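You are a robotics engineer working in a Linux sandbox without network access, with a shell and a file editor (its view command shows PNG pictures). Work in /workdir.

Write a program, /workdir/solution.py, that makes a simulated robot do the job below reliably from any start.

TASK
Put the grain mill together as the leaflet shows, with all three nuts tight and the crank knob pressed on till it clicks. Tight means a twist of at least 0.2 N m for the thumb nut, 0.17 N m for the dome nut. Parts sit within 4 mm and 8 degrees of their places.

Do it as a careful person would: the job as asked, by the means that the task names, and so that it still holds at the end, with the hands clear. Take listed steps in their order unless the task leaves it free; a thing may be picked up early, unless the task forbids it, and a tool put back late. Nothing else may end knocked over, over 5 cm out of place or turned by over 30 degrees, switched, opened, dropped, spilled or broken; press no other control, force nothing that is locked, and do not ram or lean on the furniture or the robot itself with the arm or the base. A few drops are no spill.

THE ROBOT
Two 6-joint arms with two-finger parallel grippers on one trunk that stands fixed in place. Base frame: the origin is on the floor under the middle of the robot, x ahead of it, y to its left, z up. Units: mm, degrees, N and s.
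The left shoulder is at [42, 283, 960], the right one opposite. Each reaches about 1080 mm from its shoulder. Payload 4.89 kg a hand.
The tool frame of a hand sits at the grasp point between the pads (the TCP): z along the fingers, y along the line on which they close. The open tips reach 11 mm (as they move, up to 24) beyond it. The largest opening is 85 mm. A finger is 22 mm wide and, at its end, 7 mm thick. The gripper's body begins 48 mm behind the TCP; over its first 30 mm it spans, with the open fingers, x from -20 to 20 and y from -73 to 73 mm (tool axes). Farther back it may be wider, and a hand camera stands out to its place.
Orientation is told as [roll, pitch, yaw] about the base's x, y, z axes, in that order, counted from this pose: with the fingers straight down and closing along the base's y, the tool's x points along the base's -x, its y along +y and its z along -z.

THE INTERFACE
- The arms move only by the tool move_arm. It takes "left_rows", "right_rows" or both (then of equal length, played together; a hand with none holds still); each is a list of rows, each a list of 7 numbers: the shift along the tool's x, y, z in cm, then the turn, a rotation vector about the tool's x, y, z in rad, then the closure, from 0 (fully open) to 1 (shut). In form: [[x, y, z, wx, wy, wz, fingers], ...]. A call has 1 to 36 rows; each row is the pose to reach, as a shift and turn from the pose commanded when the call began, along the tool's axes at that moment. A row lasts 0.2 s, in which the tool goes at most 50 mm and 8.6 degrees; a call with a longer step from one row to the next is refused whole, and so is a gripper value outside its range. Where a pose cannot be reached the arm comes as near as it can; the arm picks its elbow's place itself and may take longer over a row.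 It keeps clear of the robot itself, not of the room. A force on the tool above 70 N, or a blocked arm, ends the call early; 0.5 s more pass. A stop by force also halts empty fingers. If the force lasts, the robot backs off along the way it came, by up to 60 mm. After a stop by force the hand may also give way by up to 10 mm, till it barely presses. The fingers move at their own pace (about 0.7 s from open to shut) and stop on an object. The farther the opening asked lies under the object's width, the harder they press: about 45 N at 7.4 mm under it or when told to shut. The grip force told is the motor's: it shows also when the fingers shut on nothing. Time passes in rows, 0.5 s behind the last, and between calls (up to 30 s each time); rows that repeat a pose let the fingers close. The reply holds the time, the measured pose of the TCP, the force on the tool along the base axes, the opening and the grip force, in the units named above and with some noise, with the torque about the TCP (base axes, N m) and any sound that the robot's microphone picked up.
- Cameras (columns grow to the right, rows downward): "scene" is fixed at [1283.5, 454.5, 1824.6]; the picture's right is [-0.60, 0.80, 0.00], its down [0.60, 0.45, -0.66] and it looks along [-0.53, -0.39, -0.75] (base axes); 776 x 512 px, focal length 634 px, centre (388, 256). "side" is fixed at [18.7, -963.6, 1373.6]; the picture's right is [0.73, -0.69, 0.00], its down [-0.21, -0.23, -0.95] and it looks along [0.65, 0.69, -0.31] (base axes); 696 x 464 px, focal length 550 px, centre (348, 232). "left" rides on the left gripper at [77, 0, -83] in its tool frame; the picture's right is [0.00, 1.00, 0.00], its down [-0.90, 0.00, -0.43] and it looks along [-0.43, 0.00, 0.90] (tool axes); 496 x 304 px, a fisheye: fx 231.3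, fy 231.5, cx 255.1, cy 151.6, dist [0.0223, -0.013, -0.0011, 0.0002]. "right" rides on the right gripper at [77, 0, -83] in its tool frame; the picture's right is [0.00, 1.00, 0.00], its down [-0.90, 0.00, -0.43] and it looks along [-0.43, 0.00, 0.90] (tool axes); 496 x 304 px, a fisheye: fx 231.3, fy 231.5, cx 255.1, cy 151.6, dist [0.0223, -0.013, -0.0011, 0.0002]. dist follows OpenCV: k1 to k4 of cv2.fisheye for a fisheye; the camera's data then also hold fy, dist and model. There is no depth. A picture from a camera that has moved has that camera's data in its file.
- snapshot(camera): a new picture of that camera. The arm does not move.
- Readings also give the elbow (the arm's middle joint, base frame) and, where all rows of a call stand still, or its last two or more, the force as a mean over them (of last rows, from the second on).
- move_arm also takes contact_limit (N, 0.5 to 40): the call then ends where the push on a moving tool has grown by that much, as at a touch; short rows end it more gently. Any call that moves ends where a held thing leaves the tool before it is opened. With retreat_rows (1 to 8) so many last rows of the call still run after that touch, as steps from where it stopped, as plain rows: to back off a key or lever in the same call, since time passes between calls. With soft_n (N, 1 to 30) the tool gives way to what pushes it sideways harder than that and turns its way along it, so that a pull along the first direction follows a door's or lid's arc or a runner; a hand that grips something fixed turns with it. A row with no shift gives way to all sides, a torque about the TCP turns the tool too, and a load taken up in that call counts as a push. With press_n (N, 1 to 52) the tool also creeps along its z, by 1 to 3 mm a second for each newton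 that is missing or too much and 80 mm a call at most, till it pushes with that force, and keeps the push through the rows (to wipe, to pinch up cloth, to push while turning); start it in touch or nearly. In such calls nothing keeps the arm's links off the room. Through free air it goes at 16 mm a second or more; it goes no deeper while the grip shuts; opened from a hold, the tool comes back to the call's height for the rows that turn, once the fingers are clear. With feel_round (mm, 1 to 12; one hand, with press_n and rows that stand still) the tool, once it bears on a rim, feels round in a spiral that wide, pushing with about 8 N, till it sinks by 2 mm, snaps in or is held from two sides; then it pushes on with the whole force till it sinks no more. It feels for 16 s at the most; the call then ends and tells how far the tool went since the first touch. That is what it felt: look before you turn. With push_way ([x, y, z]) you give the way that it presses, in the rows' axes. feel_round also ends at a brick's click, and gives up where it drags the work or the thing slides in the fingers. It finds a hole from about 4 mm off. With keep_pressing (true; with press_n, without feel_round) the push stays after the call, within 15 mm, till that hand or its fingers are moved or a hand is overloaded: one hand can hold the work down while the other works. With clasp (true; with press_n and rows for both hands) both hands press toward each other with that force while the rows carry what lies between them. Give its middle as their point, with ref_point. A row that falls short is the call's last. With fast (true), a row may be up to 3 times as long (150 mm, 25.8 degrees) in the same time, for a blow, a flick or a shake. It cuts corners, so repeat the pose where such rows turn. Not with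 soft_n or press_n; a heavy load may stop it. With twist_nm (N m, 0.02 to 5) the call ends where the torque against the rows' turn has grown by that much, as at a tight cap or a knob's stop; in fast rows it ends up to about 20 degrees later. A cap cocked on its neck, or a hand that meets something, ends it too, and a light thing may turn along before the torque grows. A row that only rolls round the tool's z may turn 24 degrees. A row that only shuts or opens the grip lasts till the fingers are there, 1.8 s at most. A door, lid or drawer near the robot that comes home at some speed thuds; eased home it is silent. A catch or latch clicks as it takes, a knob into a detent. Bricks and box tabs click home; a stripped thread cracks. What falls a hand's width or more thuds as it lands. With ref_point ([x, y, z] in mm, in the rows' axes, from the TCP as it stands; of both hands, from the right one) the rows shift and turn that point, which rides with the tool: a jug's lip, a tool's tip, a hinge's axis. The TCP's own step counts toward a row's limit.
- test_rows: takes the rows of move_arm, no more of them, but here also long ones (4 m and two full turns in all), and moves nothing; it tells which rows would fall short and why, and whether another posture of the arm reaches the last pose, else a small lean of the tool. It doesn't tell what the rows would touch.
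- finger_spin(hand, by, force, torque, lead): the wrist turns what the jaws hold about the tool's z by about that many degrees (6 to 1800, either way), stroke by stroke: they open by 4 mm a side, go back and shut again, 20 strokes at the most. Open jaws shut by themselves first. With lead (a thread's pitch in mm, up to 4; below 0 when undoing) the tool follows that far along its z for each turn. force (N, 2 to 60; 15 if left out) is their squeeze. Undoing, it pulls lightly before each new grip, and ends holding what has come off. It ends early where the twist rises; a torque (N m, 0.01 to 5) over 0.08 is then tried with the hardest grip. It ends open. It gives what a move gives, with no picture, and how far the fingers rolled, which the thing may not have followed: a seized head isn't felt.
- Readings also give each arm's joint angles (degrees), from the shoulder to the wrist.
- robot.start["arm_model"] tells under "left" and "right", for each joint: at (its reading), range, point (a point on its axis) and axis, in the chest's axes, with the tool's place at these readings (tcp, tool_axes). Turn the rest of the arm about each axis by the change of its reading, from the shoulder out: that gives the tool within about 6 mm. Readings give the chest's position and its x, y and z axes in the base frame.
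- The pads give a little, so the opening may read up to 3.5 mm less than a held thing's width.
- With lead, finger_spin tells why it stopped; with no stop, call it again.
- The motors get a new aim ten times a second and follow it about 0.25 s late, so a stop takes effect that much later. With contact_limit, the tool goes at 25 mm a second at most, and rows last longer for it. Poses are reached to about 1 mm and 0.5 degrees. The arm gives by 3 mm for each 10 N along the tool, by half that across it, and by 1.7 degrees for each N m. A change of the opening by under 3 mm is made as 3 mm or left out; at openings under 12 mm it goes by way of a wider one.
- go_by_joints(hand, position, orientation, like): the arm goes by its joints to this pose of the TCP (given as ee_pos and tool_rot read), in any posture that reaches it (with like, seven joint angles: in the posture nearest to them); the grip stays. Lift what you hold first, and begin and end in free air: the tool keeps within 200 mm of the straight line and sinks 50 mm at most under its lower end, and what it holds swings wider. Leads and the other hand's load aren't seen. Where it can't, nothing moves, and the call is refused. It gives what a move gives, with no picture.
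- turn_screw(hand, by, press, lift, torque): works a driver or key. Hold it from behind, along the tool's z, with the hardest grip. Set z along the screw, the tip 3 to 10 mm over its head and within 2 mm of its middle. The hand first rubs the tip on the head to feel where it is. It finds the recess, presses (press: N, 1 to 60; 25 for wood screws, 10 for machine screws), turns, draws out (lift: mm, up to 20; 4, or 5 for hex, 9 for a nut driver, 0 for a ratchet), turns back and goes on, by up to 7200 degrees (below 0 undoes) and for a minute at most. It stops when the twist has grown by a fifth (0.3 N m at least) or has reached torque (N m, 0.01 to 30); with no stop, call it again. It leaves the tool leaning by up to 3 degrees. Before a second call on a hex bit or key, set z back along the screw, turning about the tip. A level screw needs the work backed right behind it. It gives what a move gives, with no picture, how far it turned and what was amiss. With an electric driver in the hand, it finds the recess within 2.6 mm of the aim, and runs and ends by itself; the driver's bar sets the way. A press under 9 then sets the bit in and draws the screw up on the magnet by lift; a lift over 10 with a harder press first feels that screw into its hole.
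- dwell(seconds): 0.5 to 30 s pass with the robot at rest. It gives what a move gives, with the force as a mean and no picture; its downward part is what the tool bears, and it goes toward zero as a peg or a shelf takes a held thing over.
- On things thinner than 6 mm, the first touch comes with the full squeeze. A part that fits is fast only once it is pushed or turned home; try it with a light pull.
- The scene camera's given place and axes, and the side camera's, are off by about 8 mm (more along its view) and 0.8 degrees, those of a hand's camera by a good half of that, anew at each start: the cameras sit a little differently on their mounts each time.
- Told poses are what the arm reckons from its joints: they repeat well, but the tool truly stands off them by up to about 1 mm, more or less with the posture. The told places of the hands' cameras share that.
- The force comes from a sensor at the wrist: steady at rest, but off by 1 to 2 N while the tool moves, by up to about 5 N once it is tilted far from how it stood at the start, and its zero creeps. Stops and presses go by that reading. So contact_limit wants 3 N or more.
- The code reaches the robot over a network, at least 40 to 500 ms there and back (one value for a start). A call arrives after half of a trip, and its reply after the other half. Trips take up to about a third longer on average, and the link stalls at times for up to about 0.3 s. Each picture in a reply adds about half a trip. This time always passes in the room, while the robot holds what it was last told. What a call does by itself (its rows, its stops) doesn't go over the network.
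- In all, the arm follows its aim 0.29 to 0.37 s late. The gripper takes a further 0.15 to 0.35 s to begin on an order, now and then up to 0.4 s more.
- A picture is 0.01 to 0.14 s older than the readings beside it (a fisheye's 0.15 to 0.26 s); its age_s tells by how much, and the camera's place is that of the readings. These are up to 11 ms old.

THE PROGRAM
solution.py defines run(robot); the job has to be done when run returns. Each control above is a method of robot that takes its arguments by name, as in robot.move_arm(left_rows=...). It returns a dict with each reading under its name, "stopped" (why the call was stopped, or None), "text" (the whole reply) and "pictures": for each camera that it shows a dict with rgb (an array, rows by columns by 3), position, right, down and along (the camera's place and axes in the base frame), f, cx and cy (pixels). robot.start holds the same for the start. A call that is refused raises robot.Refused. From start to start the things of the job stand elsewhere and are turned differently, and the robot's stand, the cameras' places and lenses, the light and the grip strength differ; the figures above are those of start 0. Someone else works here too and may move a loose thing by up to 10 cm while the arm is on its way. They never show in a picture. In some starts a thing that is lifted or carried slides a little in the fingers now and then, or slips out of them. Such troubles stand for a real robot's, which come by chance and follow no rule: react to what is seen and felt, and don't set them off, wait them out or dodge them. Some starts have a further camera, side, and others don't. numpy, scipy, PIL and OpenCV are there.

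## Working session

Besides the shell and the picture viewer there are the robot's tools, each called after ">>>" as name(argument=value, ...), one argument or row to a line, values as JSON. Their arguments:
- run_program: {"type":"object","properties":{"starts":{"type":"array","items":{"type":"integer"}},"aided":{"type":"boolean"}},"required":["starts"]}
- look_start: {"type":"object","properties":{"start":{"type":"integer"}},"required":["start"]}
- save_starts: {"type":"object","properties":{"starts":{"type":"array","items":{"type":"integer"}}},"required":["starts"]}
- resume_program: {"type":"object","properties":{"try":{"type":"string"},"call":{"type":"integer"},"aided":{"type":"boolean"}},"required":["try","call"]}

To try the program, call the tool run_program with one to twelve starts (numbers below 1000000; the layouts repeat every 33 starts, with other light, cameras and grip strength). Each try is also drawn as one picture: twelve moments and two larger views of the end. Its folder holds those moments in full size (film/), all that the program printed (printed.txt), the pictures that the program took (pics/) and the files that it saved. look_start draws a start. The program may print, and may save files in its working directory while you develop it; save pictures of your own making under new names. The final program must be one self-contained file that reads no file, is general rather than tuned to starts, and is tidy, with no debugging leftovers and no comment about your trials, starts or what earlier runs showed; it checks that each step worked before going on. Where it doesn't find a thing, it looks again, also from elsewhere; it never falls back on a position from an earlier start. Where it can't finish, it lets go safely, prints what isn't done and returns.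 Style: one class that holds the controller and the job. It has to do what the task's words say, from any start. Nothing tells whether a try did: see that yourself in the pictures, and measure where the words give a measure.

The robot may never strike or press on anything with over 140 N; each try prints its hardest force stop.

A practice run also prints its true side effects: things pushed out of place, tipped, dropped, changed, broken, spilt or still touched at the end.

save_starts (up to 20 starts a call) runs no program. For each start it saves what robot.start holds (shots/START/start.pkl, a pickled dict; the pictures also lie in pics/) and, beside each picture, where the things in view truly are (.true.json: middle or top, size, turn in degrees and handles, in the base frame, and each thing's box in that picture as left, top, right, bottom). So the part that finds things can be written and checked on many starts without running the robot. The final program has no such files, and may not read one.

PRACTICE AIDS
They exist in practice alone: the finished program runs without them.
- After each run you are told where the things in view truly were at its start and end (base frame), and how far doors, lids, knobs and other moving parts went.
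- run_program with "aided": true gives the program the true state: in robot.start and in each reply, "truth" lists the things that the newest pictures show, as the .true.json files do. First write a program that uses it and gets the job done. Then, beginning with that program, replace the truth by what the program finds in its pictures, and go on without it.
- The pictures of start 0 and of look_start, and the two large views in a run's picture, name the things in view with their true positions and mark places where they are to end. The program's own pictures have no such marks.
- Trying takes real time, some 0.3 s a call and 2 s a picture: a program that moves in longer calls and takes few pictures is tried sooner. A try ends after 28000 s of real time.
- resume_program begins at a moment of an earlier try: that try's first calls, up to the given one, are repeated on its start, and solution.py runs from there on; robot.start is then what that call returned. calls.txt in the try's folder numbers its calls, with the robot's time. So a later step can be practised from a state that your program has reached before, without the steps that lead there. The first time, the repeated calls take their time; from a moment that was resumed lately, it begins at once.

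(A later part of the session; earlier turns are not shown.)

View /tmp/m2.png

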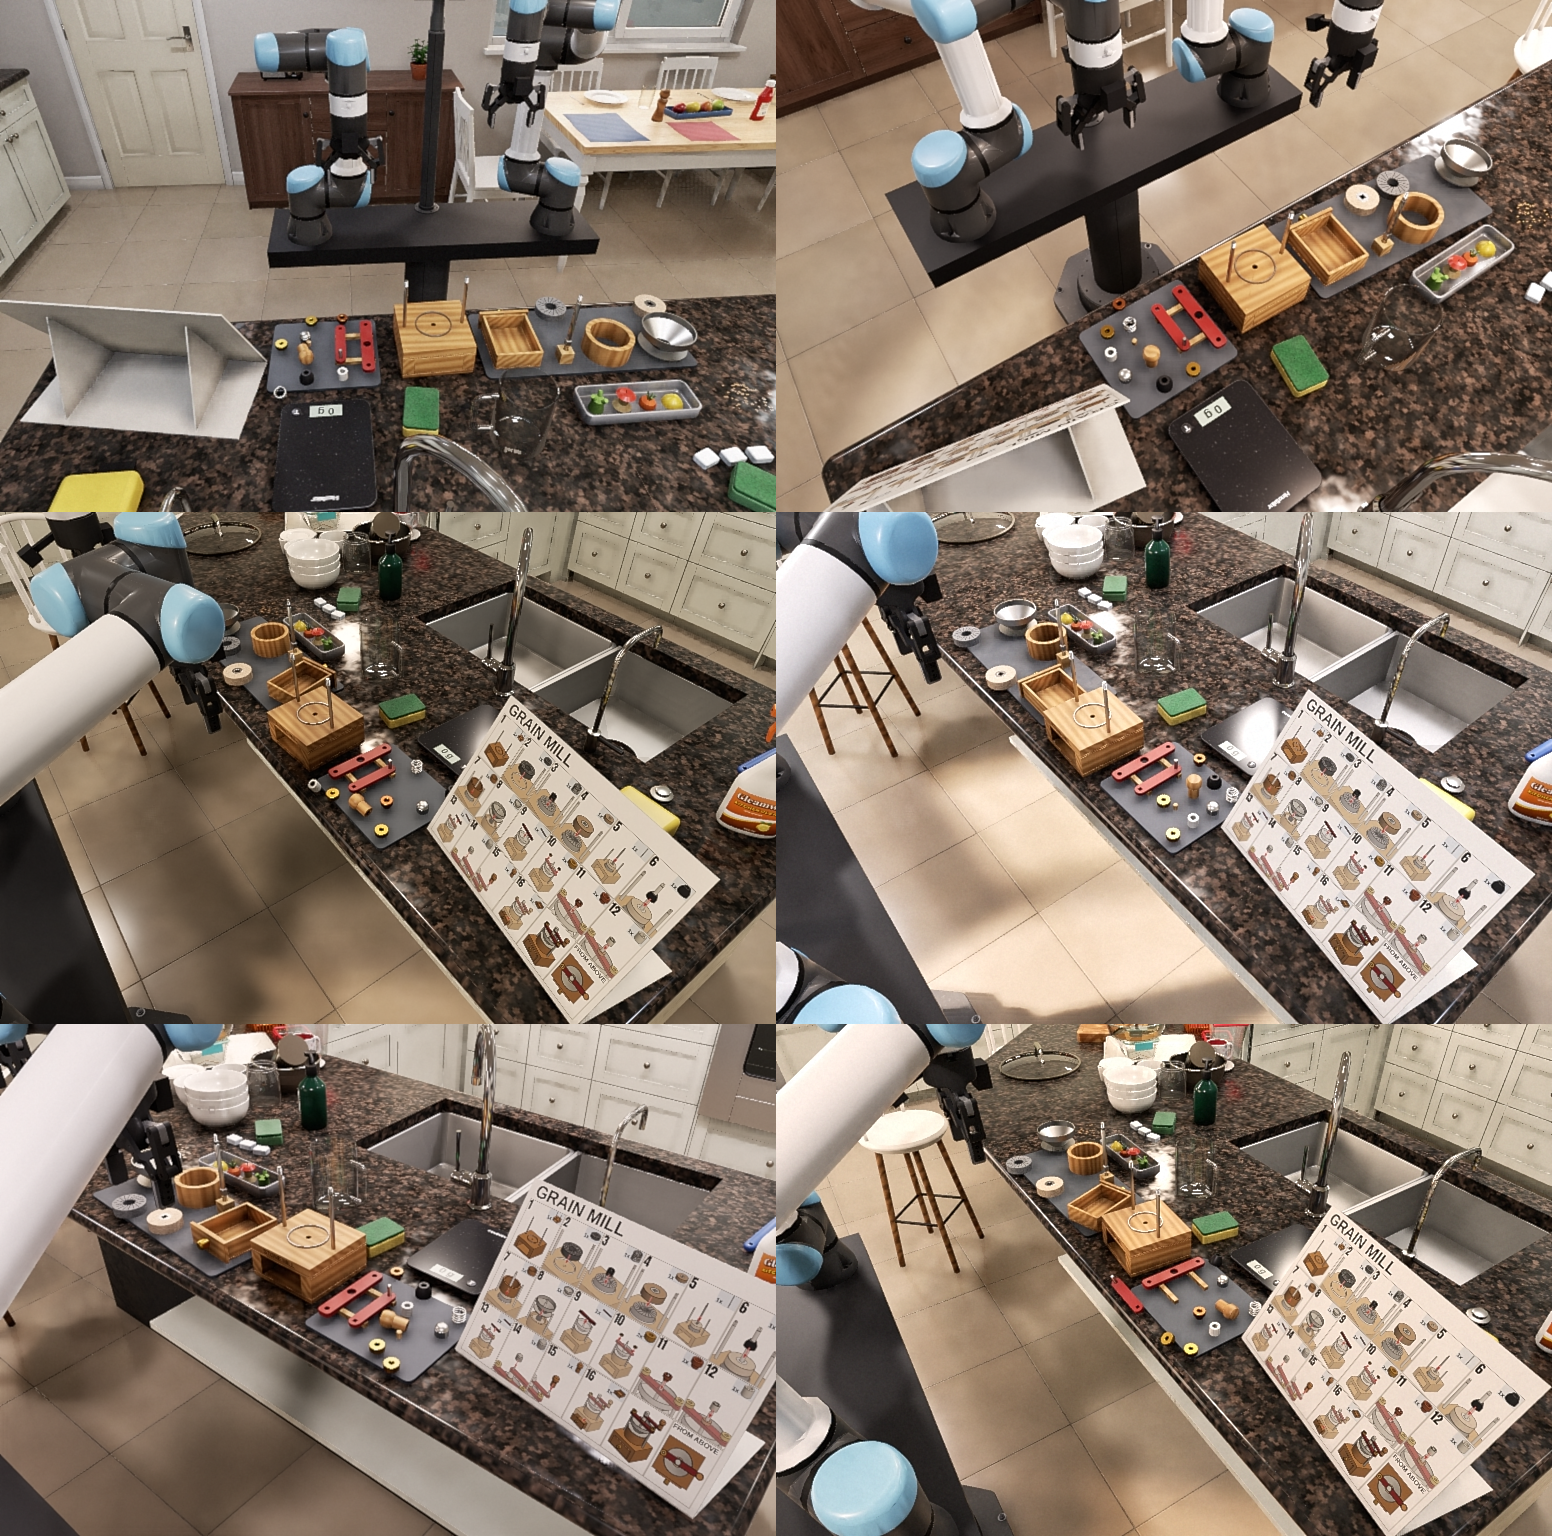

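```bash
cd /workdir; cat > tab.py <<'E'
import json,glob,collections
import numpy as np, pickle
T={}
for i in range(36):
    d={}
    for f in glob.glob(f'shots/{i}/pics/*.true.json'):
        for t in json.load(open(f))['things']:
            d[(t['name'],tuple(t['centre']))]=t
    T[i]=list(d.values())
pickle.dump(T,open('truth0.pkl','wb'))
names=sorted({t['name'] for v in T.values() for t in v})
print(names)
for n in names:
    print('==',n)
    s=''
    for i in range(36):
        for t in T[i]:
            if t['name']==n:
                c=t['centre']
                s+=f"{i}:({c[0]:.0f},{c[1]:.0f},{c[2]:.0f}) y{t['yaw']:.0f}"+(f" t{t['tilt']}" if t['tilt'] else '')+'; '
    print(s)
    print({(tuple(t['size']),round(t['foot_top_z'][1]-t['foot_top_z'][0])) for v in T.values() for t in v if t['name']==n}, {k for v in T.values() for t in v if t['name']==n for k in t})
E
python3 tab.py
```

```text
['bed stone', 'bronze bushing', 'dome nut', 'feed cone', 'flour tray', 'grain hopper', 'mill body', 'mill bridge', 'mill crank', 'mill spindle', 'mill spring', 'nylon collar', 'runner stone', 'stone casing', 'thumb nut']
== bed stone
0:(659,486,933) y51; 1:(609,442,932) y33 t12; 2:(572,586,933) y44 t13; 3:(573,642,933) y-65; 4:(646,379,933) y-92; 5:(563,496,933) y-53; 6:(658,178,933) y81; 7:(614,383,933) y-5; 8:(723,489,933) y-90; 9:(638,456,933) y108; 10:(636,412,933) y-37; 11:(606,420,933) y93; 12:(716,135,933) y-177; 13:(692,470,933) y-90; 14:(592,470,933) y-90; 15:(564,408,933) y-147; 16:(613,314,932) y-148 t12; 17:(557,458,933) y-160; 18:(573,489,933) y91; 19:(578,410,933) y22; 20:(553,485,933) y91; 21:(792,499,931) y126 t10; 22:(548,580,932) y139 t18; 23:(702,501,933) y-178; 24:(571,371,933) y71; 25:(636,492,933) y-92; 26:(568,484,933) y61; 27:(602,450,933) y-155; 28:(707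,477,933) y-92; 29:(545,423,933) y110; 30:(837,170,933) y11; 31:(576,446,933) y-39; 32:(566,510,933) y0; 33:(659,486,933) y51; 34:(609,442,932) y33 t12; 35:(572,586,933) y44 t13; 
{((70.0, 70.0, 20.0), 42), ((70.0, 70.0, 20.0), 49), ((70.0, 70.0, 20.0), 20), ((70.0, 70.0, 20.0), 38), ((70.0, 70.0, 20.0), 40)} {'tilt', 'centre', 'box', 'size', 'foot_top_z', 'name', 'yaw'}
== bronze bushing
0:(736,-334,932) y94; 1:(675,-340,932) y-90; 2:(675,-231,932) y-137; 3:(624,-179,932) y-86; 4:(683,-382,932) y-61; 5:(552,-246,932) y89; 6:(658,-315,932) y96; 7:(541,-272,925) y9; 8:(725,-240,932) y-90; 9:(790,-279,932) y25; 10:(810,-177,925) y-94; 11:(675,-340,932) y-90; 12:(613,-319,932) y-133; 13:(841,-178,932) y158; 14:(625,-240,932) y-90; 15:(625,-390,932) y-90; 16:(675,-290,932) y-90; 17:(631,-325,932) y-90; 18:(604,-323,932) y154; 19:(614,-311,932) y70; 20:(742,-166,932) y61; 21:(675,-340,932) y-90; 22:(540,-88,925) y118; 23:(759,-147,925) y-71; 24:(653,-266,932) y39; 25:(735,-245,932) y128; 26:(625,-290,932) y-90; 27:(592,-233,925) y114; 28:(687,-243,932) y101; 29:(542,-292,925) y33; 30:(725,-290,932) y-90; 31:(653,-283,932) y116; 32:(771,-185,927) y85 t90; 33:(736,-334,932) y94; 34:(675,-340,932) y-90; 35:(675,-231,932) y-137; 
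{((24.0, 24.0, 19.0), 29), ((24.0, 24.0, 19.0), 19)} {'tilt', 'centre', 'box', 'size', 'foot_top_z', 'name', 'yaw'}
== dome nut
0:(775,-340,933) y-90; 1:(721,-329,933) y11; 2:(748,-247,933) y-59; 3:(678,-226,933) y-86; 4:(725,-390,933) y-90; 5:(675,-340,933) y-90; 6:(708,-398,933) y112; 7:(675,-340,933) y-90; 8:(775,-290,933) y-90; 9:(725,-390,933) y-90; 10:(725,-340,933) y-90; 11:(775,-286,933) y154; 12:(630,-277,933) y92; 13:(653,-182,933) y49; 14:(744,-183,933) y40; 15:(675,-440,933) y-90; 16:(615,-295,933) y50; 17:(672,-370,933) y-75; 18:(538,-179,929) y-125 t24; 19:(675,-390,933) y-90; 20:(551,-197,933) y176; 21:(615,-275,933) y72; 22:(675,-240,933) y-90; 23:(684,-327,933) y83; 24:(664,-382,933) y-91; 25:(733,-306,933) y-142; 26:(666,-337,933) y-172; 27:(690,-304,933) y90; 28:(775,-290,933) y-90; 29:(667,-385,933) y69; 30:(859,-312,930) y172 t30; 31:(540,-241,930) y137 t27; 32:(708,-331,933) y0; 33:(775,-340,933) y-90; 34:(721,-329,933) y11; 35:(748,-247,933) y-59; 
{((24.0, 24.0, 21.0), 21), ((24.0, 24.0, 21.0), 33), ((24.0, 24.0, 21.0), 32), ((24.0, 24.0, 21.0), 34)} {'tilt', 'centre', 'box', 'size', 'foot_top_z', 'name', 'yaw'}
== feed cone
0:(825,-290,934) y-90; 1:(808,-335,931) y-17 t27; 2:(725,-190,934) y-90; 3:(759,-172,931) y-45 t23; 4:(775,-340,934) y-90; 5:(743,-253,934) y87; 6:(825,-390,934) y-90; 7:(725,-290,934) y-90; 8:(847,-295,934) y170; 9:(775,-340,934) y-90; 10:(793,-251,934) y156; 11:(810,-218,931) y163 t23; 12:(725,-340,934) y-90; 13:(825,-240,934) y-90; 14:(725,-240,934) y-90; 15:(740,-410,934) y149; 16:(808,-228,931) y-117 t26; 17:(749,-289,934) y79; 18:(743,-253,934) y131; 19:(740,-305,934) y160; 20:(725,-240,934) y-90; 21:(808,-291,931) y16 t27; 22:(759,-195,931) y105 t25; 23:(739,-345,934) y106; 24:(680,-319,934) y-163; 25:(779,-284,934) y-91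; 26:(746,-267,934) y136; 27:(793,-368,934) y153; 28:(860,-205,931) y6 t22; 29:(725,-340,934) y-90; 30:(785,-274,934) y73; 31:(725,-240,934) y-90; 32:(758,-272,931) y30 t26; 33:(825,-290,934) y-90; 34:(808,-335,931) y-17 t27; 35:(725,-190,934) y-90; 
{((30.0, 30.0, 22.0), 33), ((30.0, 30.0, 22.0), 36), ((30.0, 30.0, 22.0), 35), ((30.0, 30.0, 22.0), 22), ((30.0, 30.0, 22.0), 37)} {'tilt', 'centre', 'box', 'size', 'foot_top_z', 'name', 'yaw'}
== flour tray
0:(751,150,946) y-90; 1:(693,114,946) y-94; 2:(619,255,946) y12; 3:(618,263,946) y79; 4:(706,101,946) y95; 5:(651,150,946) y-90; 6:(751,50,946) y-90; 7:(655,143,946) y-95; 8:(797,202,946) y104; 9:(676,96,946) y178; 10:(693,147,946) y-94; 11:(699,97,946) y110; 12:(588,113,946) y-11; 13:(711,223,946) y86; 14:(607,250,946) y176; 15:(653,28,946) y-91; 16:(723,153,946) y-88; 17:(651,100,946) y-90; 18:(650,148,946) y-91; 19:(706,84,946) y-73; 20:(684,229,946) y-119; 21:(701,100,946) y-90; 22:(675,232,946) y-81; 23:(649,136,946) y88; 24:(652,119,946) y-91; 25:(718,138,946) y100; 26:(651,150,946) y-90; 27:(648,132,946) y-99; 28:(756,205,946) y-92; 29:(666,98,946) y-97; 30:(696,144,946) y-97; 31:(651,200,946) y-90; 32:(735,140,946) y3; 33:(751,150,946) y-90; 34:(693,114,946) y-94; 35:(619,255,946) y12; 
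{((112.0, 153.0, 46.0), 46)} {'tilt', 'centre', 'box', 'size', 'foot_top_z', 'name', 'yaw'}
== grain hopper
0:(792,485,951) y-90; 1:(759,445,951) y-94; 2:(716,593,951) y-90; 3:(693,607,951) y-90; 4:(754,490,951) y92; 5:(699,546,951) y-103 t12; 6:(792,385,951) y-90; 7:(662,543,950) y23 t11; 8:(755,593,951) y93; 9:(768,420,951) y-68; 10:(760,478,951) y-94; 11:(751,481,951) y-97; 12:(611,484,951) y82; 13:(812,531,951) y-79; 14:(645,575,951) y176; 15:(707,419,951) y-122; 16:(802,552,948) y95 t8; 17:(732,469,950) y-90 t11; 18:(694,483,951) y-91; 19:(692,435,951) y-90; 20:(694,561,951) y-91; 21:(663,497,951) y-6 t12; 22:(694,574,951) y-92; 23:(599,540,951) y-178 t12; 24:(704,485,951) y172; 25:(767,479,951) y-171; 26:(708,520,951) y-158; 27:(742,435,951) y-90; 28:(723,589,951) y-81; 29:(704,465,951) y-74; 30:(734,510,951) y-123; 31:(692,535,951) y-90; 32:(695,549,950) y-60 t10; 33:(792,485,951) y-90; 34:(759,445,951) y-94; 35:(716,593,951) y-90; 
{((108.0, 108.0, 57.0), 82), ((108.0, 108.0, 57.0), 78), ((108.0, 108.0, 57.0), 84), ((108.0, 108.0, 57.0), 80), ((108.0, 108.0, 57.0), 87), ((108.0, 108.0, 57.0), 77), ((108.0, 108.0, 57.0), 83), ((108.0, 108.0, 57.0), 57)} {'tilt', 'centre', 'box', 'size', 'foot_top_z', 'name', 'yaw'}
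== mill body
0:(737,-29,1013) y1; 1:(657,-74,1013) y3; 2:(677,61,1013) y86; 3:(662,91,1013) y-90; 4:(683,-75,1013) y-78; 5:(685,-23,1013) y1; 6:(752,-122,1013) y-88; 7:(645,-32,1013) y-92; 8:(725,23,1013) y-85; 9:(669,-82,1013) y-93; 10:(728,-34,1013) y-90; 11:(709,-85,1013) y-95; 12:(649,-80,1013) y-170; 13:(722,27,1013) y-77; 14:(671,31,1013) y-87; 15:(654,-135,1013) y-78; 16:(705,-26,1013) y-96; 17:(630,-72,1013) y85; 18:(664,-24,1013) y-95; 19:(641,-94,1013) y90; 20:(649,31,1013) y-82; 21:(673,-62,1013) y-89; 22:(618,54,1013) y-92; 23:(636,-34,1013) y-88; 24:(661,-66,1013) y-80; 25:(673,-24,1013) y-93; 26:(669,-30,1013) y-80; 27:(692,-74,1013) y-97; 28:(776,17,1013) y170; 29:(659,-83,1013) y-81; 30:(732,-34,1013) y-90; 31:(650,29,1013) y-95; 32:(632,-39,1013) y-90; 33:(737,-28,1013) y1; 34:(657,-74,1013) y3; 35:(677,61,1013) y86; 
{((150.0, 150.0, 197.0), 197)} {'tilt', 'centre', 'box', 'size', 'foot_top_z', 'name', 'yaw'}
== mill bridge
0:(750,-163,938) y0; 1:(700,-213,938) y0; 2:(650,-63,938) y0; 3:(640,-51,938) y4; 4:(700,-213,938) y0; 5:(650,-163,938) y0; 6:(750,-263,938) y0; 7:(650,-163,938) y0; 8:(750,-113,938) y0; 9:(700,-213,938) y0; 10:(700,-163,938) y0; 11:(700,-213,938) y0; 12:(650,-213,938) y0; 13:(750,-113,938) y0; 14:(650,-113,938) y0; 15:(650,-263,938) y0; 16:(700,-163,938) y0; 17:(657,-198,938) y0; 18:(650,-163,938) y0; 19:(650,-213,938) y0; 20:(650,-113,938) y0; 21:(700,-213,938) y0; 22:(650,-63,938) y0; 23:(650,-163,938) y0; 24:(643,-205,938) y-1; 25:(706,-157,938) y-1; 26:(650,-163,938) y0; 27:(713,-205,938) y-2; 28:(750,-113,938) y0; 29:(650,-213,938) y0; 30:(750,-163,938) y0; 31:(650,-113,938) y0; 32:(650,-163,938) y0; 33:(750,-163,938) y0; 34:(700,-213,938) y0; 35:(650,-63,938) y0; 
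{((150.0, 26.0, 10.0), 10)} {'tilt', 'centre', 'box', 'size', 'foot_top_z', 'name', 'yaw'}
== mill crank
0:(740,-220,948) y0; 1:(690,-270,948) y0; 2:(640,-120,948) y0; 3:(634,-109,948) y4; 4:(647,-279,947) y178 t10; 5:(640,-220,948) y0; 6:(740,-320,948) y0; 7:(640,-220,948) y0; 8:(740,-170,948) y0; 9:(690,-270,948) y0; 10:(690,-220,948) y0; 11:(585,-205,933) y89 t23; 12:(714,-273,944) y18 t9; 13:(740,-170,948) y0; 14:(536,-185,933) y90 t24; 15:(582,-333,944) y-169 t10; 16:(690,-220,948) y0; 17:(647,-255,948) y0; 18:(640,-220,948) y0; 19:(640,-270,948) y0; 20:(647,-155,948) y177; 21:(708,-272,948) y6; 22:(640,-120,948) y0; 23:(640,-220,948) y0; 24:(556,-283,941) y-1 t10; 25:(638,-218,944) y-174 t10; 26:(640,-220,948) y0; 27:(815,-274,944) y165 t6; 28:(740,-170,948) y0; 29:(640,-270,948) y0; 30:(740,-220,948) y0; 31:(640,-170,948) y0; 32:(640,-220,948) y0; 33:(740,-220,948) y0; 34:(690,-270,948) y0; 35:(640,-120,948) y0; 
{((112.0, 22.0, 30.0), 50), ((112.0, 22.0, 30.0), 30), ((112.0, 22.0, 30.0), 36), ((112.0, 22.0, 30.0), 42), ((112.0, 22.0, 30.0), 48)} {'tilt', 'centre', 'box', 'size', 'foot_top_z', 'name', 'yaw'}
== mill spindle
0:(810,255,1011) y-90; 1:(760,214,1011) y-94; 2:(736,363,1011) y-90; 3:(710,377,1011) y-90; 4:(758,210,1011) y-92; 5:(710,255,1011) y-90; 6:(810,155,1011) y-90; 7:(722,243,1011) y-95; 8:(842,325,1011) y-90; 9:(772,197,1011) y-92; 10:(760,247,1011) y-94; 11:(767,205,1011) y-89; 12:(710,205,1011) y-90; 13:(810,305,1011) y-90; 14:(710,305,1011) y-90; 15:(710,155,1011) y-90; 16:(779,260,1011) y-88; 17:(710,205,1011) y-90; 18:(710,253,1011) y-91; 19:(710,205,1011) y-90; 20:(707,331,1011) y-91; 21:(760,205,1011) y-90; 22:(706,344,1011) y-92; 23:(716,252,1011) y-88; 24:(713,223,1011) y-91; 25:(760,255,1011) y-90; 26:(710,255,1011) y-90; 27:(760,205,1011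) y-90; 28:(819,308,1011) y-92; 29:(700,218,1011) y-91; 30:(814,259,1011) y-91; 31:(710,305,1011) y-90; 32:(710,252,1011) y-90; 33:(810,255,1011) y-90; 34:(760,214,1011) y-94; 35:(736,363,1011) y-90; 
{((11.0, 11.0, 177.0), 177)} {'tilt', 'centre', 'box', 'size', 'foot_top_z', 'name', 'yaw'}
== mill spring
0:(843,-343,933) y118; 1:(775,-390,933) y-90; 2:(773,-144,927) y-91 t90; 3:(776,-212,927) y-81 t90; 4:(799,-389,933) y89; 5:(725,-340,933) y-90; 6:(861,-440,929) y-163 t27; 7:(592,-279,933) y98; 8:(837,-193,933) y-29; 9:(775,-390,933) y-90; 10:(775,-340,933) y-90; 11:(775,-390,933) y-90; 12:(725,-390,933) y-90; 13:(841,-290,933) y159; 14:(703,-292,933) y-22; 15:(772,-338,927) y80 t90; 16:(724,-278,933) y85; 17:(731,-376,933) y-90; 18:(675,-344,933) y153; 19:(731,-369,933) y27; 20:(725,-290,933) y-90; 21:(775,-390,933) y-90; 22:(725,-240,933) y-90; 23:(761,-237,929) y-134 t25; 24:(714,-383,933) y-91; 25:(779,-334,933) y-91; 26:(725,-340,933) y-90; 27:(629,-389,933) y-166; 28:(773,-216,933) y-11; 29:(730,-293,933) y13; 30:(654,-291,933) y22; 31:(725,-290,933) y-90; 32:(749,-333,933) y91; 33:(843,-343,933) y118; 34:(775,-390,933) y-90; 35:(773,-143,927) y-91 t90; 
{((24.0, 24.0, 20.0), 20), ((24.0, 24.0, 20.0), 33), ((24.0, 24.0, 20.0), 29), ((24.0, 24.0, 20.0), 26), ((24.0, 24.0, 20.0), 32)} {'tilt', 'centre', 'box', 'size', 'foot_top_z', 'name', 'yaw'}
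== nylon collar
0:(762,-261,933) y162; 1:(823,-203,925) y-96 t90; 2:(625,-240,933) y-90; 3:(628,-229,933) y-86; 4:(734,-298,933) y-2; 5:(625,-340,933) y-90; 6:(824,-317,933) y-170; 7:(625,-340,933) y-90; 8:(639,-110,928) y-124 t27; 9:(675,-390,933) y-90; 10:(732,-262,933) y-54; 11:(675,-390,933) y-90; 12:(553,-407,933) y115; 13:(725,-290,933) y-90; 14:(625,-290,933) y-90; 15:(760,-265,925) y-95; 16:(774,-283,933) y-75; 17:(631,-375,933) y-90; 18:(773,-318,925) y-87 t90; 19:(625,-390,933) y-90; 20:(625,-290,933) y-90; 21:(824,-217,925) y93 t90; 22:(632,-211,933) y-1; 23:(625,-340,933) y-90; 24:(586,-239,933) y-4; 25:(663,-290,933) y-79; 26:(625,-340,933) y-90; 27:(677,-356,933) y-80; 28:(725,-290,933) y-90; 29:(717,-387,933) y11; 30:(725,-340,933) y-90; 31:(551,-188,933) y65; 32:(625,-340,933) y-90; 33:(762,-261,933) y162; 34:(823,-203,925) y-96 t90; 35:(625,-240,933) y-90; 
{((20.0, 20.0, 20.0), 19), ((20.0, 20.0, 20.0), 25), ((20.0, 20.0, 20.0), 28), ((20.0, 20.0, 20.0), 30)} {'tilt', 'centre', 'box', 'size', 'foot_top_z', 'name', 'yaw'}
== runner stone
0:(657,344,934) y-176; 1:(645,267,934) y-94; 2:(749,236,934) y-103; 3:(555,411,934) y-95; 4:(642,259,934) y-92; 5:(568,325,934) y26; 6:(670,417,934) y8; 7:(608,297,934) y-95; 8:(687,347,934) y150; 9:(618,235,934) y23; 10:(646,301,934) y-94; 11:(628,263,934) y53; 12:(592,250,934) y-90; 13:(644,380,932) y-7 t20; 14:(579,384,934) y-5; 15:(573,169,934) y-104; 16:(647,528,934) y84; 17:(561,221,934) y117; 18:(561,361,934) y30; 19:(578,263,934) y-126; 20:(526,344,926) y4 t23; 21:(609,215,934) y104; 22:(596,427,934) y27; 23:(547,260,932) y-163 t16; 24:(595,269,934) y-91; 25:(615,267,934) y-153; 26:(580,371,934) y163; 27:(612,297,934) y-41; 28:(703,357,934) y-92; 29:(583,265,934) y-91; 30:(650,299,933) y-68 t17; 31:(592,350,934)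 y-90; 32:(621,205,934) y169; 33:(657,344,934) y-176; 34:(645,267,934) y-94; 35:(749,236,934) y-103; 
{((70.0, 70.0, 22.0), 49), ((70.0, 70.0, 22.0), 48), ((70.0, 70.0, 22.0), 22), ((70.0, 70.0, 22.0), 44), ((70.0, 70.0, 22.0), 47)} {'tilt', 'centre', 'box', 'size', 'foot_top_z', 'name', 'yaw'}
== stone casing
0:(792,355,948) y-90; 1:(749,315,948) y-94; 2:(639,415,948) y-81; 3:(730,480,948) y95; 4:(744,310,948) y-92; 5:(730,399,948) y-172; 6:(792,255,948) y-90; 7:(712,344,948) y-95; 8:(823,425,948) y-90; 9:(775,281,948) y-85; 10:(768,341,948) y166; 11:(767,324,948) y120; 12:(736,296,948) y-90; 13:(792,405,948) y-90; 14:(735,415,948) y90; 15:(717,244,948) y164; 16:(750,380,948) y91; 17:(695,325,948) y-87; 18:(693,353,948) y-91; 19:(726,300,948) y101; 20:(724,434,948) y6; 21:(778,353,948) y-100; 22:(729,423,948) y-97; 23:(713,365,948) y-28; 24:(696,323,948) y-91; 25:(781,349,948) y-83; 26:(706,352,948) y-168; 27:(742,305,948) y-90; 28:(819,421,948) y-114; 29:(684,318,948) y-91; 30:(798,359,948) y-91; 31:(692,405,948) y-90; 32:(610,392,948) y117; 33:(792,355,948) y-90; 34:(749,315,948) y-94; 35:(639,415,948) y-81; 
{((100.0, 100.0, 50.0), 50)} {'tilt', 'centre', 'box', 'size', 'foot_top_z', 'name', 'yaw'}
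== thumb nut
0:(655,-266,930) y89; 0:(673,-333,930) y11; 1:(590,-324,924) y143 t14; 1:(728,-377,930) y-92; 2:(540,-168,924) y48 t14; 2:(575,-242,930) y-90; 3:(574,-186,930) y81; 3:(565,-234,930) y-31; 4:(625,-335,930) y-90; 4:(686,-326,930) y-177; 5:(603,-286,930) y-114; 5:(553,-354,930) y56; 6:(657,-386,930) y-145; 6:(729,-448,930) y-79; 7:(732,-233,930) y166; 7:(582,-322,930) y0; 8:(653,-157,930) y27; 8:(675,-292,930) y-90; 9:(664,-318,930) y47; 9:(625,-392,930) y-90; 10:(625,-285,930) y-90; 10:(606,-330,930) y-169; 11:(590,-359,926) y-60 t35; 11:(606,-409,930) y88; 12:(536,-294,928) y-91 t90; 12:(556,-361,930) y44; 13:(675,-235,930) y-90; 13:(675,-292,930) y-90; 14:(757,-97,926) y24 t44; 14:(759,-283,924) y-11 t14; 15:(575,-385,930) y-90; 15:(615,-441,930) y-163; 16:(591,-243,924) y-165 t14; 16:(625,-342,930) y-90; 17:(581,-320,930) y-90; 17:(581,-377,930) y-90; 18:(542,-253,926) y-44 t40; 18:(544,-368,926) y131 t42; 19:(543,-321,927) y-66 t46; 19:(575,-392,930) y-90; 20:(607,-208,930) y143; 20:(544,-277,927) y77 t49; 21:(621,-381,930) y125; 21:(594,-183,924) y-176 t14; 22:(558,-190,930) y-79; 22:(575,-242,930) y-90; 23:(575,-285,930) y-90; 23:(553,-360,930) y-84; 24:(610,-367,930) y-73; 24:(564,-382,930) y-91; 25:(597,-291,927) y75 t47; 25:(629,-335,930) y-91; 26:(544,-245,927) y176 t50; 26:(540,-319,926) y76 t35; 27:(642,-311,930) y170; 27:(732,-374,930) y77; 28:(640,-176,925) y100 t33; 28:(829,-161,930) y92; 29:(603,-315,930) y130; 29:(547,-441,928) y171 t90; 30:(658,-359,930) y-69; 30:(836,-233,930) y112; 31:(760,-169,924) y50 t14; 31:(551,-324,926) y-164 t43; 32:(608,-274,930) y-15; 32:(554,-232,930) y-76; 33:(655,-266,930) y89; 33:(673,-333,930) y11; 34:(590,-324,924) y143 t14; 34:(728,-377,930) y-92; 35:(541,-168,924) y48 t14; 35:(575,-242,930) y-90; 
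{((26.0, 26.0, 15.0), 36), ((26.0, 26.0, 15.0), 29), ((26.0, 26.0, 15.0), 35), ((26.0, 26.0, 15.0), 15), ((26.0, 26.0, 15.0), 22), ((26.0, 26.0, 15.0), 28), ((26.0, 26.0, 15.0), 34), ((26.0, 26.0, 15.0), 31), ((26.0, 26.0, 15.0), 24), ((26.0, 26.0, 15.0), 30), ((26.0, 26.0, 15.0), 33), ((26.0, 26.0, 15.0), 23)} {'tilt', 'centre', 'box', 'size', 'foot_top_z', 'name', 'yaw'}
```

```bash
cd /workdir; pip list 2>/dev/null | head -40; which gcc g++ clang; python3 --version
cat > base.py <<'E'
import numpy as np, cv2, pickle, json
from scipy.spatial.transform import Rotation as Rot
R0=np.diag([-1.,1,-1])
def rpy(r,p,y): return Rot.from_euler('xyz',[r,p,y],degrees=True).as_matrix()@R0
def rv(v): return Rot.from_rotvec(v).as_matrix()
def logR(R): return Rot.from_matrix(R).as_rotvec()
class Ctl:
    def __init__(s,robot):
        s.r=robot; s.last=robot.start; s.log=[]
        s.cmd={h:s.meas(h) for h in('left','right')}
        s.g={h:float(np.clip(1-s.last[h+'_opening']/85,0,1)) for h in('left','right')}
    def meas(s,h): return np.array(s.last[h+'_ee_pos'],float), rpy(*s.last[h+'_tool_rot'])
    def rows(s,h,p,R,g,v=45,w=8,hold=0):
        p0,Ra=s.cmd[h]
        d=Ra.T@(np.array(p,float)-p0); wv=logR(Ra.T@R)
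        n=max(1,int(np.ceil(np.linalg.norm(d)/v)),int(np.ceil(np.degrees(np.linalg.norm(wv))/w)))
        rows=[list(d*k/n/10)+list(wv*k/n)+[g] for k in range(1,n+1)]
        return rows+[rows[-1]]*hold
    def move(s,h,p=None,R=None,g=None,v=45,w=8,hold=0,**kw):
        p=s.cmd[h][0] if p is None else np.array(p,float); R=s.cmd[h][1] if R is None else R
        g=s.g[h] if g is None else g
        rows=s.rows(h,p,R,g,v,w,hold)
        s.last=s.r.move_arm(**{h+'_rows':[[float(a) for a in r] for r in rows]},**kw)
        s.g[h]=g
        s.cmd[h]=(p,R) if not s.last['stopped'] and not kw else s.meas(h)
        m=s.meas(h)
        print(h,'t',s.last['time_s'],'cmd',np.round(p,1),'err',np.round(m[0]-p,1),np.round(np.degrees(logR(m[1]@R.T)),1),'F',s.last[h+'_force'],'M',s.last[h+'_moment'],'op',s.last[h+'_opening'],s.last[h+'_grasp_force'],s.last['stopped'],list(s.last.get('pictures',{})))
        return s.last
    def snap(s,c,name):
        r=s.r.snapshot(camera=c); s.log.append((name,r)); return r
    def save(s,f='log.pkl'): pickle.dump(s.log,open(f,'wb'))
E
cat > exp1.py <<'E'
def run(robot):
    c=Ctl(robot)
    print(robot.start.keys())
    T=robot.start['truth']
    print(T)
    r=c.move('right',[700,-280,1100],rpy(0,0,0))
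    print(r['text']); print(r.keys())
    r=c.snap('right','a'); print(r['text']); print(r.keys())
    def look(h,tgt,dist,yaw,pitch,name):
        R=rpy(0,pitch,yaw)
        d=R@np.array([-0.43,0,0.9]); cam=np.array(tgt)-d*dist
        c.move(h,cam-R@np.array([77,0,-83.]),R,hold=1)
        c.snap(h,name)
    look('right',[740,-280,930],200,0,15,'small')
    look('right',[780,-300,930],165,0,0,'small2')
    look('right',[830,-230,930],165,0,0,'knob')
    look('right',[700,-300,930],165,0,0,'nuts')
    look('right',[740,-200,930],200,0,0,'crank')
    c.move('right',[600,-280,1150],rpy(0,0,0))
    look('left',[657,344,945],165,0,10,'runner')
    look('left',[659,486,945],165,0,10,'bed')
    c.move('left',[659,486,1100])
    look('left',[792,485,970],190,0,10,'hopper')
    look('left',[792,355,970],190,0,10,'casing')
    c.move('left',[650,355,1150])
    c.move('left',[650,150,1150])
    look('left',[751,150,950],220,0,0,'tray')
    c.move('left',[650,255,1150])
    look('left',[810,255,1080],170,0,-20,'spindle')
    c.move('left',[650,255,1200])
    look('left',[737,-29,985],260,0,10,'body')
    c.save()
E
cat base.py exp1.py > solution.py
```

```text
Python 3.13.15which: no gcc in (/usr/local/sbin:/usr/local/bin:/usr/sbin:/usr/bin:/sbin:/bin)
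which: no g++ in (/usr/local/sbin:/usr/local/bin:/usr/sbin:/usr/bin:/sbin:/bin)
which: no clang in (/usr/local/sbin:/usr/local/bin:/usr/sbin:/usr/bin:/sbin:/bin)
```

>>> run_program(
  starts=[0],
  aided=true,
)

```text
start 0: the program ran to its end; ended at 40 s after 32 calls; force stops 0; side effects: none; picture: runs/004_start0/film.png
truly, at the start (base frame, mm): mill body middle [737.0, -29.0, 1013.0], turned 1.0 degrees; bed stone middle [659.0, 486.0, 933.0], turned 51.0 degrees; mill spring middle [843.0, -343.0, 933.0], turned 118.0 degrees; runner stone middle [657.0, 344.0, 934.0], turned -176.0 degrees; mill spindle middle [810.0, 255.0, 1011.0], turned -90.0 degrees; feed cone middle [825.0, -290.0, 934.0], turned -90.0 degrees; stone casing middle [792.0, 355.0, 948.0], turned -90.0 degrees; grain hopper middle [792.0, 485.0, 951.0], turned -90.0 degrees; mill bridge middle [750.0, -163.0, 938.0], turned 0.0 degrees; bronze bushing middle [736.0, -334.0, 932.0], turned 94.0 degrees; nylon collar middle [762.0, -261.0, 933.0], turned 162.0 degrees; mill crank middle [740.0, -220.0, 948.0], turned 0.0 degrees; flour tray middle [751.0, 150.0, 946.0], turned -90.0 degrees; thumb nut middle [655.0, -266.0, 930.0], turned 89.0 degrees; thumb nut middle [673.0, -333.0, 930.0], turned 11.0 degrees; dome nut middle [775.0, -340.0, 933.0], turned -90.0 degrees
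truly, at the end (base frame, mm): mill body middle [737.0, -29.0, 1013.0], turned 1.0 degrees; bed stone middle [659.0, 486.0, 933.0], turned 51.0 degrees; mill spring middle [843.0, -343.0, 933.0], turned 118.0 degrees; runner stone middle [657.0, 344.0, 934.0], turned -176.0 degrees; mill spindle middle [810.0, 255.0, 1011.0], turned -90.0 degrees; feed cone middle [825.0, -290.0, 934.0], turned -90.0 degrees; stone casing middle [792.0, 355.0, 948.0], turned -90.0 degrees; grain hopper middle [792.0, 485.0, 951.0], turned -90.0 degrees; mill bridge middle [750.0, -163.0, 938.0], turned 0.0 degrees; bronze bushing middle [736.0, -334.0, 932.0], turned 94.0 degrees; nylon collar middle [762.0, -261.0, 933.0], turned 162.0 degrees; mill crank middle [740.0, -220.0, 948.0], turned 0.0 degrees; flour tray middle [751.0, 150.0, 946.0], turned -90.0 degrees; thumb nut middle [655.0, -266.0, 930.0], turned 89.0 degrees; thumb nut middle [673.0, -333.0, 930.0], turned 11.0 degrees; dome nut middle [775.0, -340.0, 933.0], turned -90.0 degrees
'text', 'taken', 'truth', 'pictures'])
right t 3.9 cmd [ 756.4 -280.  1026. ] err [-0.4  0.4 -0.7] [ 0.  -0.1  0.1] F [-0.4, -0.1, -0.3] M [0.02, -0.07, 0.01] op 85.3 0.0 None []
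right t 5.8 cmd [ 786.  -300.   995.5] err [-0.2  0.7  0. ] [-0.   0.1  0.1] F [-0.1, 0.2, -0.7] M [-0.01, -0.01, 0.01] op 85.3 0.0 None []
right t 7.8 cmd [ 836.  -230.   995.5] err [-0.8  1.1 -0.2] [0.1 0.  0.1] F [-0.8, 0.6, -0.1] M [-0.08, -0.11, 0.0] op 85.3 0.1 None []
right t 10.1 cmd [ 706.  -300.   995.5] err [-0.2  0.7 -0.4] [ 0.2 -0.1  0.1] F [-0.7, 0.4, 0.0] M [-0.04, -0.09, -0.02] op 85.3 0.0 None []
right t 12.2 cmd [ 731. -200. 1027.] err [-0.5  0.6 -0.3] [0.1 0.  0.1] F [-0.4, 0.5, -0.6] M [-0.06, -0.06, -0.01] op 85.3 0.0 None []
right t 14.5 cmd [ 600. -280. 1150.] err [0.  0.5 0. ] [ 0.2 -0.2  0.1] F [-0.9, -0.1, -0.7] M [0.05, -0.11, 0.01] op 85.3 0.1 None []
left t 17.0 cmd [ 674.3  344.  1008.5] err [ 0.1  0.2 -0.3] [ 0.  -0.1  0. ] F [-0.4, -0.5, 0.3] M [0.09, -0.06, -0.01] op 85.3 0.0 None []
left t 19.3 cmd [ 676.3  486.  1008.5] err [-0.4  0.6  0.1] [ 0.  -0.2  0. ] F [0.2, -0.5, 0.6] M [0.06, 0.01, -0.02] op 85.3 0.1 None []
left t 21.2 cmd [ 659.  486. 1100.] err [-0.6  0.5  0.1] [ 0.  -0.3  0. ] F [0.3, 0.3, -0.3] M [-0.04, 0.06, 0.0] op 85.3 0.0 None []
left t 23.1 cmd [ 802.7  485.  1057.5] err [-0.4  0.3 -0.3] [-0.  -0.1 -0.1] F [0.1, 0.4, 0.1] M [-0.06, 0.01, 0.02] op 85.3 0.0 None []
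left t 25.2 cmd [ 802.7  355.  1057.5] err [0.  0.1 0.3] [ 0.1 -0.2 -0.1] F [-0.3, 0.3, 0.3] M [-0.04, -0.04, 0.02] op 85.3 0.1 None []
left t 27.3 cmd [ 650.  355. 1150.] err [-0.1  0.2 -0.5] [ 0.  -0.3  0. ] F [0.1, 0.2, -0.4] M [-0.02, 0.05, -0.01] op 85.3 0.0 None []
left t 29.2 cmd [ 650.  150. 1150.] err [0.  0.6 0.6] [ 0.1 -0.2 -0. ] F [0.7, 0.2, 0.3] M [-0.02, 0.11, 0.01] op 85.3 0.1 None []
left t 31.0 cmd [ 733.4  150.  1065. ] err [-0.2  0.4 -0.2] [ 0.   0.  -0.1] F [-0.2, 0.0, 0.7] M [-0.01, -0.04, -0.01] op 85.3 0.1 None []
left t 33.1 cmd [ 650.  255. 1150.] err [-0.1  0.6  0.1] [-0.1 -0.1 -0. ] F [0.3, 0.0, -0.1] M [0.01, 0.06, 0.0] op 85.3 0.2 None []
left t 35.0 cmd [ 789.7  255.  1147.1] err [-0.2  0.6  0.2] [ 0.2  0.1 -0. ] F [0.1, -0.1, 0.7] M [0.02, 0.01, 0.0] op 85.3 0.1 None []
left t 37.1 cmd [ 650.  255. 1200.] err [ 0.3  0.1 -0.3] [ 0.2 -0.1 -0. ] F [0.8, 0.2, 0.2] M [0.0, 0.11, 0.01] op 85.3 0.2 None []
left t 39.6 cmd [ 728.9  -29.  1139.7] err [-10.   33.8   6.4] [-0.1 -3.6  0.1] F [0.1, 0.2, 0.5] M [-0.01, 0.01, 0.01] op 85.3 0.0 None []
```

```bash
cd /workdir; ls runs/004_start0 runs/004_start0/pics; head -c 2500 runs/004_start0/printed.txt; echo ...; grep -n -A22 '^right t 1' runs/004_start0/printed.txt | cut -c1-300 | head -50; cat runs/004_start0/calls.txt | head -5 | cut -c1-300
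```

```text
runs/004_start0:
calls.txt
film
film.png
log.pkl
pics
printed.txt
solution.py

runs/004_start0/pics:
000_left.json
000_left.png
000_right.json
000_right.png
000_scene.json
000_scene.png
000_side.json
000_side.png
002_right.json
002_right.png
004_right.json
004_right.png
007_right.json
007_right.png
009_right.json
009_right.png
011_right.json
011_right.png
014_right.json
014_right.png
017_left.json
017_left.png
020_left.json
020_left.png
024_left.json
024_left.png
026_left.json
026_left.png
031_left.json
031_left.png
035_left.json
035_left.png
038_left.json
038_left.png
dict_keys(['stopped', 'text', 'time_s', 'left_ee_pos', 'left_tool_rot', 'left_force', 'left_moment', 'left_opening', 'left_grasp_force', 'left_joint angles', 'left_elbow', 'right_ee_pos', 'right_tool_rot', 'right_force', 'right_moment', 'right_opening', 'right_grasp_force', 'right_joint angles', 'right_elbow', 'chest position', 'chest axes', 'truth', 'pictures', 'arm_model'])
[{'name': 'mill body', 'centre': [737.0, -29.0, 1013.0], 'size': [150.0, 150.0, 197.0], 'yaw': 1.0, 'tilt': 0, 'foot_top_z': [915.0, 1112.0]}, {'name': 'bed stone', 'centre': [659.0, 486.0, 933.0], 'size': [70.0, 70.0, 20.0], 'yaw': 51.0, 'tilt': 0, 'foot_top_z': [923.0, 943.0]}, {'name': 'mill spring', 'centre': [843.0, -343.0, 933.0], 'size': [24.0, 24.0, 20.0], 'yaw': 118.0, 'tilt': 0, 'foot_top_z': [923.0, 943.0]}, {'name': 'runner stone', 'centre': [657.0, 344.0, 934.0], 'size': [70.0, 70.0, 22.0], 'yaw': -176.0, 'tilt': 0, 'foot_top_z': [923.0, 945.0]}, {'name': 'mill spindle', 'centre': [810.0, 255.0, 1011.0], 'size': [11.0, 11.0, 177.0], 'yaw': -90.0, 'tilt': 0, 'foot_top_z': [923.0, 1100.0]}, {'name': 'feed cone', 'centre': [825.0, -290.0, 934.0], 'size': [30.0, 30.0, 22.0], 'yaw': -90.0, 'tilt': 0, 'foot_top_z':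 [923.0, 945.0]}, {'name': 'stone casing', 'centre': [792.0, 355.0, 948.0], 'size': [100.0, 100.0, 50.0], 'yaw': -90.0, 'tilt': 0, 'foot_top_z': [923.0, 973.0]}, {'name': 'grain hopper', 'centre': [792.0, 485.0, 951.0], 'size': [108.0, 108.0, 57.0], 'yaw': -90.0, 'tilt': 0, 'foot_top_z': [923.0, 980.0]}, {'name': 'mill bridge', 'centre': [750.0, -163.0, 938.0], 'size': [150.0, 26.0, 10.0], 'yaw': 0.0, 'tilt': 0, 'foot_top_z': [933.0, 943.0]}, {'name': 'bronze bushing', 'centre': [736.0, -334.0, 932.0], 'size': [24.0, 24.0, 19.0], 'yaw': 94.0, 'tilt': 0, 'foot_top_z': [923.0, 942.0]}, {'name': 'nylon collar', 'centre': [762.0, -261.0, 933.0], 'size': [20.0, 20.0, 20.0], 'yaw': 162.0, 'tilt': 0, 'foot_top_z': [923.0, 942.0]}, {'name': 'mill crank', 'centre': [740.0, -220.0, 948.0], 'size': [112.0, 22.0, 30.0], 'yaw': 0.0, 'tilt': 0, 'foot_top_z': [933.0, 963.0]}, {'name': 'flour tray', 'centre': [751.0, 150.0, 946.0], 'size': [112.0, 153.0, 46.0], 'yaw': -90.0, 'tilt': 0, 'foot_top_z': [923.0, 969.0]}, {'name': 'thumb nut', 'centre': [655.0, -266.0, 930.0], 'size': [26.0, 26.0, 15.0], 'yaw': 89.0, 'tilt': 0, 'foot_top_z': [923.0, 938.0]}, {'name': 'thumb nut', 'centre': [673.0, -333.0, 930.0], 'size': [26.0, 26.0, 15.0], 'yaw': 11.0, 'tilt': 0, 'foot_top_z': [923.0, 938...
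3:right t 1.8 cmd [ 700. -280. 1100.] err [ 0.2  0.5 -0.3] [-0.   0.1  0.1] F [-0.4, 0.9, 0.3] M [-0.11, -0.08, -0.01] op 85.3 0.0 None []
4-time_s: 1.8
5-left_ee_pos: [514.1, 223.9, 1197.1]
6-left_tool_rot: [0.0, 0.0, 0.0]
7-left_force: [0.3, 0.1, 0.1]
8-left_moment: [-0.01, 0.04, 0.01]
9-left_opening: 85.3
10-left_grasp_force: 0.0
11-left_joint angles: [7.6, -1.7, 0.0, 83.7, 82.1, 90.0, 7.7]
12-left_elbow: [47.3, 415.0, 1385.1]
13-right_ee_pos: [700.2, -279.5, 1099.7]
14-right_tool_rot: [0.0, 0.1, 0.1]
15-right_force: [-0.4, 0.9, 0.3]
16-right_moment: [-0.11, -0.08, -0.01]
17-right_opening: 85.3
18-right_grasp_force: 0.0
19-right_joint angles: [0.6, 20.7, 0.0, 71.6, 92.1, 90.0, 0.4]
20-right_elbow: [210.0, -411.0, 1358.0]
21-right joints allow a turn about the tool's z of: [170.0, -170.0]
22-chest position: [0.1, 0.1, 959.8]
23-chest axes: [[1.0, 0.0, -0.0001], [0.0, 1.0, 0.0], [0.0001, 0.0, 1.0]]
24-dict_keys(['stopped', 'text', 'time_s', 'left_ee_pos', 'left_tool_rot', 'left_force', 'left_moment', 'left_opening', 'left_grasp_force', 'left_joint angles', 'left_elbow', 'right_ee_pos', 'right_tool_rot', 'right_force', 'right_moment', 'right_opening', 'right_grasp_force', 'right_joint angles', 
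25-taken
--
30:right t 10.1 cmd [ 706.  -300.   995.5] err [-0.2  0.7 -0.4] [ 0.2 -0.1  0.1] F [-0.7, 0.4, 0.0] M [-0.04, -0.09, -0.02] op 85.3 0.0 None []
31:right t 12.2 cmd [ 731. -200. 1027.] err [-0.5  0.6 -0.3] [0.1 0.  0.1] F [-0.4, 0.5, -0.6] M [-0.06, -0.06, -0.01] op 85.3 0.0 None []
32:right t 14.5 cmd [ 600. -280. 1150.] err [0.  0.5 0. ] [ 0.2 -0.2  0.1] F [-0.9, -0.1, -0.7] M [0.05, -0.11, 0.01] op 85.3 0.1 None []
33-left t 17.0 cmd [ 674.3  344.  1008.5] err [ 0.1  0.2 -0.3] [ 0.  -0.1  0. ] F [-0.4, -0.5, 0.3] M [0.09, -0.06, -0.01] op 85.3 0.0 None []
34-left t 19.3 cmd [ 676.3  486.  1008.5] err [-0.4  0.6  0.1] [ 0.  -0.2  0. ] F [0.2, -0.5, 0.6] M [0.06, 0.01, -0.02] op 85.3 0.1 None []
35-left t 21.2 cmd [ 659.  486. 1100.] err [-0.6  0.5  0.1] [ 0.  -0.3  0. ] F [0.3, 0.3, -0.3] M [-0.04, 0.06, 0.0] op 85.3 0.0 None []
36-left t 23.1 cmd [ 802.7  485.  1057.5] err [-0.4  0.3 -0.3] [-0.  -0.1 -0.1] F [0.1, 0.4, 0.1] M [-0.06, 0.01, 0.02] op 85.3 0.0 None []
37-left t 25.2 cmd [ 802.7  355.  1057.5] err [0.  0.1 0.3] [ 0.1 -0.2 -0.1] F [-0.3, 0.3, 0.3] M [-0.04, -0.04, 0.02] op 85.3 0.1 None []
38-left t 27.3 cmd [ 650.  355. 1150.] err [-0.1  0.2 -0.5] [ 0.  -0.3  0. ] F [0.1, 0.2, -0.4] M [-0.02, 0.05, -0.01] op 85.3 0.0 None []
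39-left t 29.2 cmd [ 650.  150. 1150.] err [0.  0.6 0.6] [ 0.1 -0.2 -0. ] F [0.7, 0.2, 0.3] M [-0.02, 0.11, 0.01] op 85.3 0.1 None []
40-left t 31.0 cmd [ 733.4  150.  1065. ] err [-0.2  0.4 -0.2] [ 0.   0.  -0.1] F [-0.2, 0.0, 0.7] M [-0.01, -0.04, -0.01] op 85.3 0.1 None []
41-left t 33.1 cmd [ 650.  255. 1150.] err [-0.1  0.6  0.1] [-0.1 -0.1 -0. ] F [0.3, 0.0, -0.1] M [0.01, 0.06, 0.0] op 85.3 0.2 None []
42-left t 35.0 cmd [ 789.7  255.  1147.1] err [-0.2  0.6  0.2] [ 0.2  0.1 -0. ] F [0.1, -0.1, 0.7] M [0.02, 0.01, 0.0] op 85.3 0.1 None []
43-left t 37.1 cmd [ 650.  255. 1200.] err [ 0.3  0.1 -0.3] [ 0.2 -0.1 -0. ] F [0.8, 0.2, 0.2] M [0.0, 0.11, 0.01] op 85.3 0.2 None []
44-left t 39.6 cmd [ 728.9  -29.  1139.7] err [-10.   33.8   6.4] [-0.1 -3.6  0.1] F [0.1, 0.2, 0.5] M [-0.01, 0.01, 0.01] op 85.3 0.0 None []
1 1.8 s move_arm
2 2.1 s snapshot
3 3.9 s move_arm
4 4.2 s snapshot
5 5.8 s move_arm
```

```bash
cd /workdir; cat > mont.py <<'E'
import sys,pickle,cv2,numpy as np
def mont(ims,cols,out,scale=1,labels=None):
    h=max(i.shape[0] for i in ims); w=max(i.shape[1] for i in ims)
    o=[]
    for k,i in enumerate(ims):
        t=np.zeros((h,w,3),np.uint8); t[:i.shape[0],:i.shape[1]]=i if i.ndim==3 else i[...,None]
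        t=cv2.resize(t,None,fx=scale,fy=scale,interpolation=cv2.INTER_CUBIC)
        if labels: cv2.putText(t,str(labels[k]),(3,14),0,0.5,(0,255,255),1)
        o.append(t)
    while len(o)%cols: o.append(np.zeros_like(o[0]))
    cv2.imwrite(out,np.vstack([np.hstack(o[k:k+cols]) for k in range(0,len(o),cols)]))
def pic(r): return list(r['pictures'].values())[0]
def bgr(p): return np.ascontiguousarray(p['rgb'][...,::-1])
E
python3 -c "
from mont import *
L=pickle.load(open('runs/004_start0/log.pkl','rb'))
print(L[0][1]['taken'])
mont([bgr(pic(r)) for n,r in L[1:7]],2,'/tmp/a.png',1.6,[n for n,r in L[1:7]])
mont([bgr(pic(r)) for n,r in L[7:]],2,'/tmp/b.png',1.6,[n for n,r in L[7:]])
"
```

```text
(no output)
```

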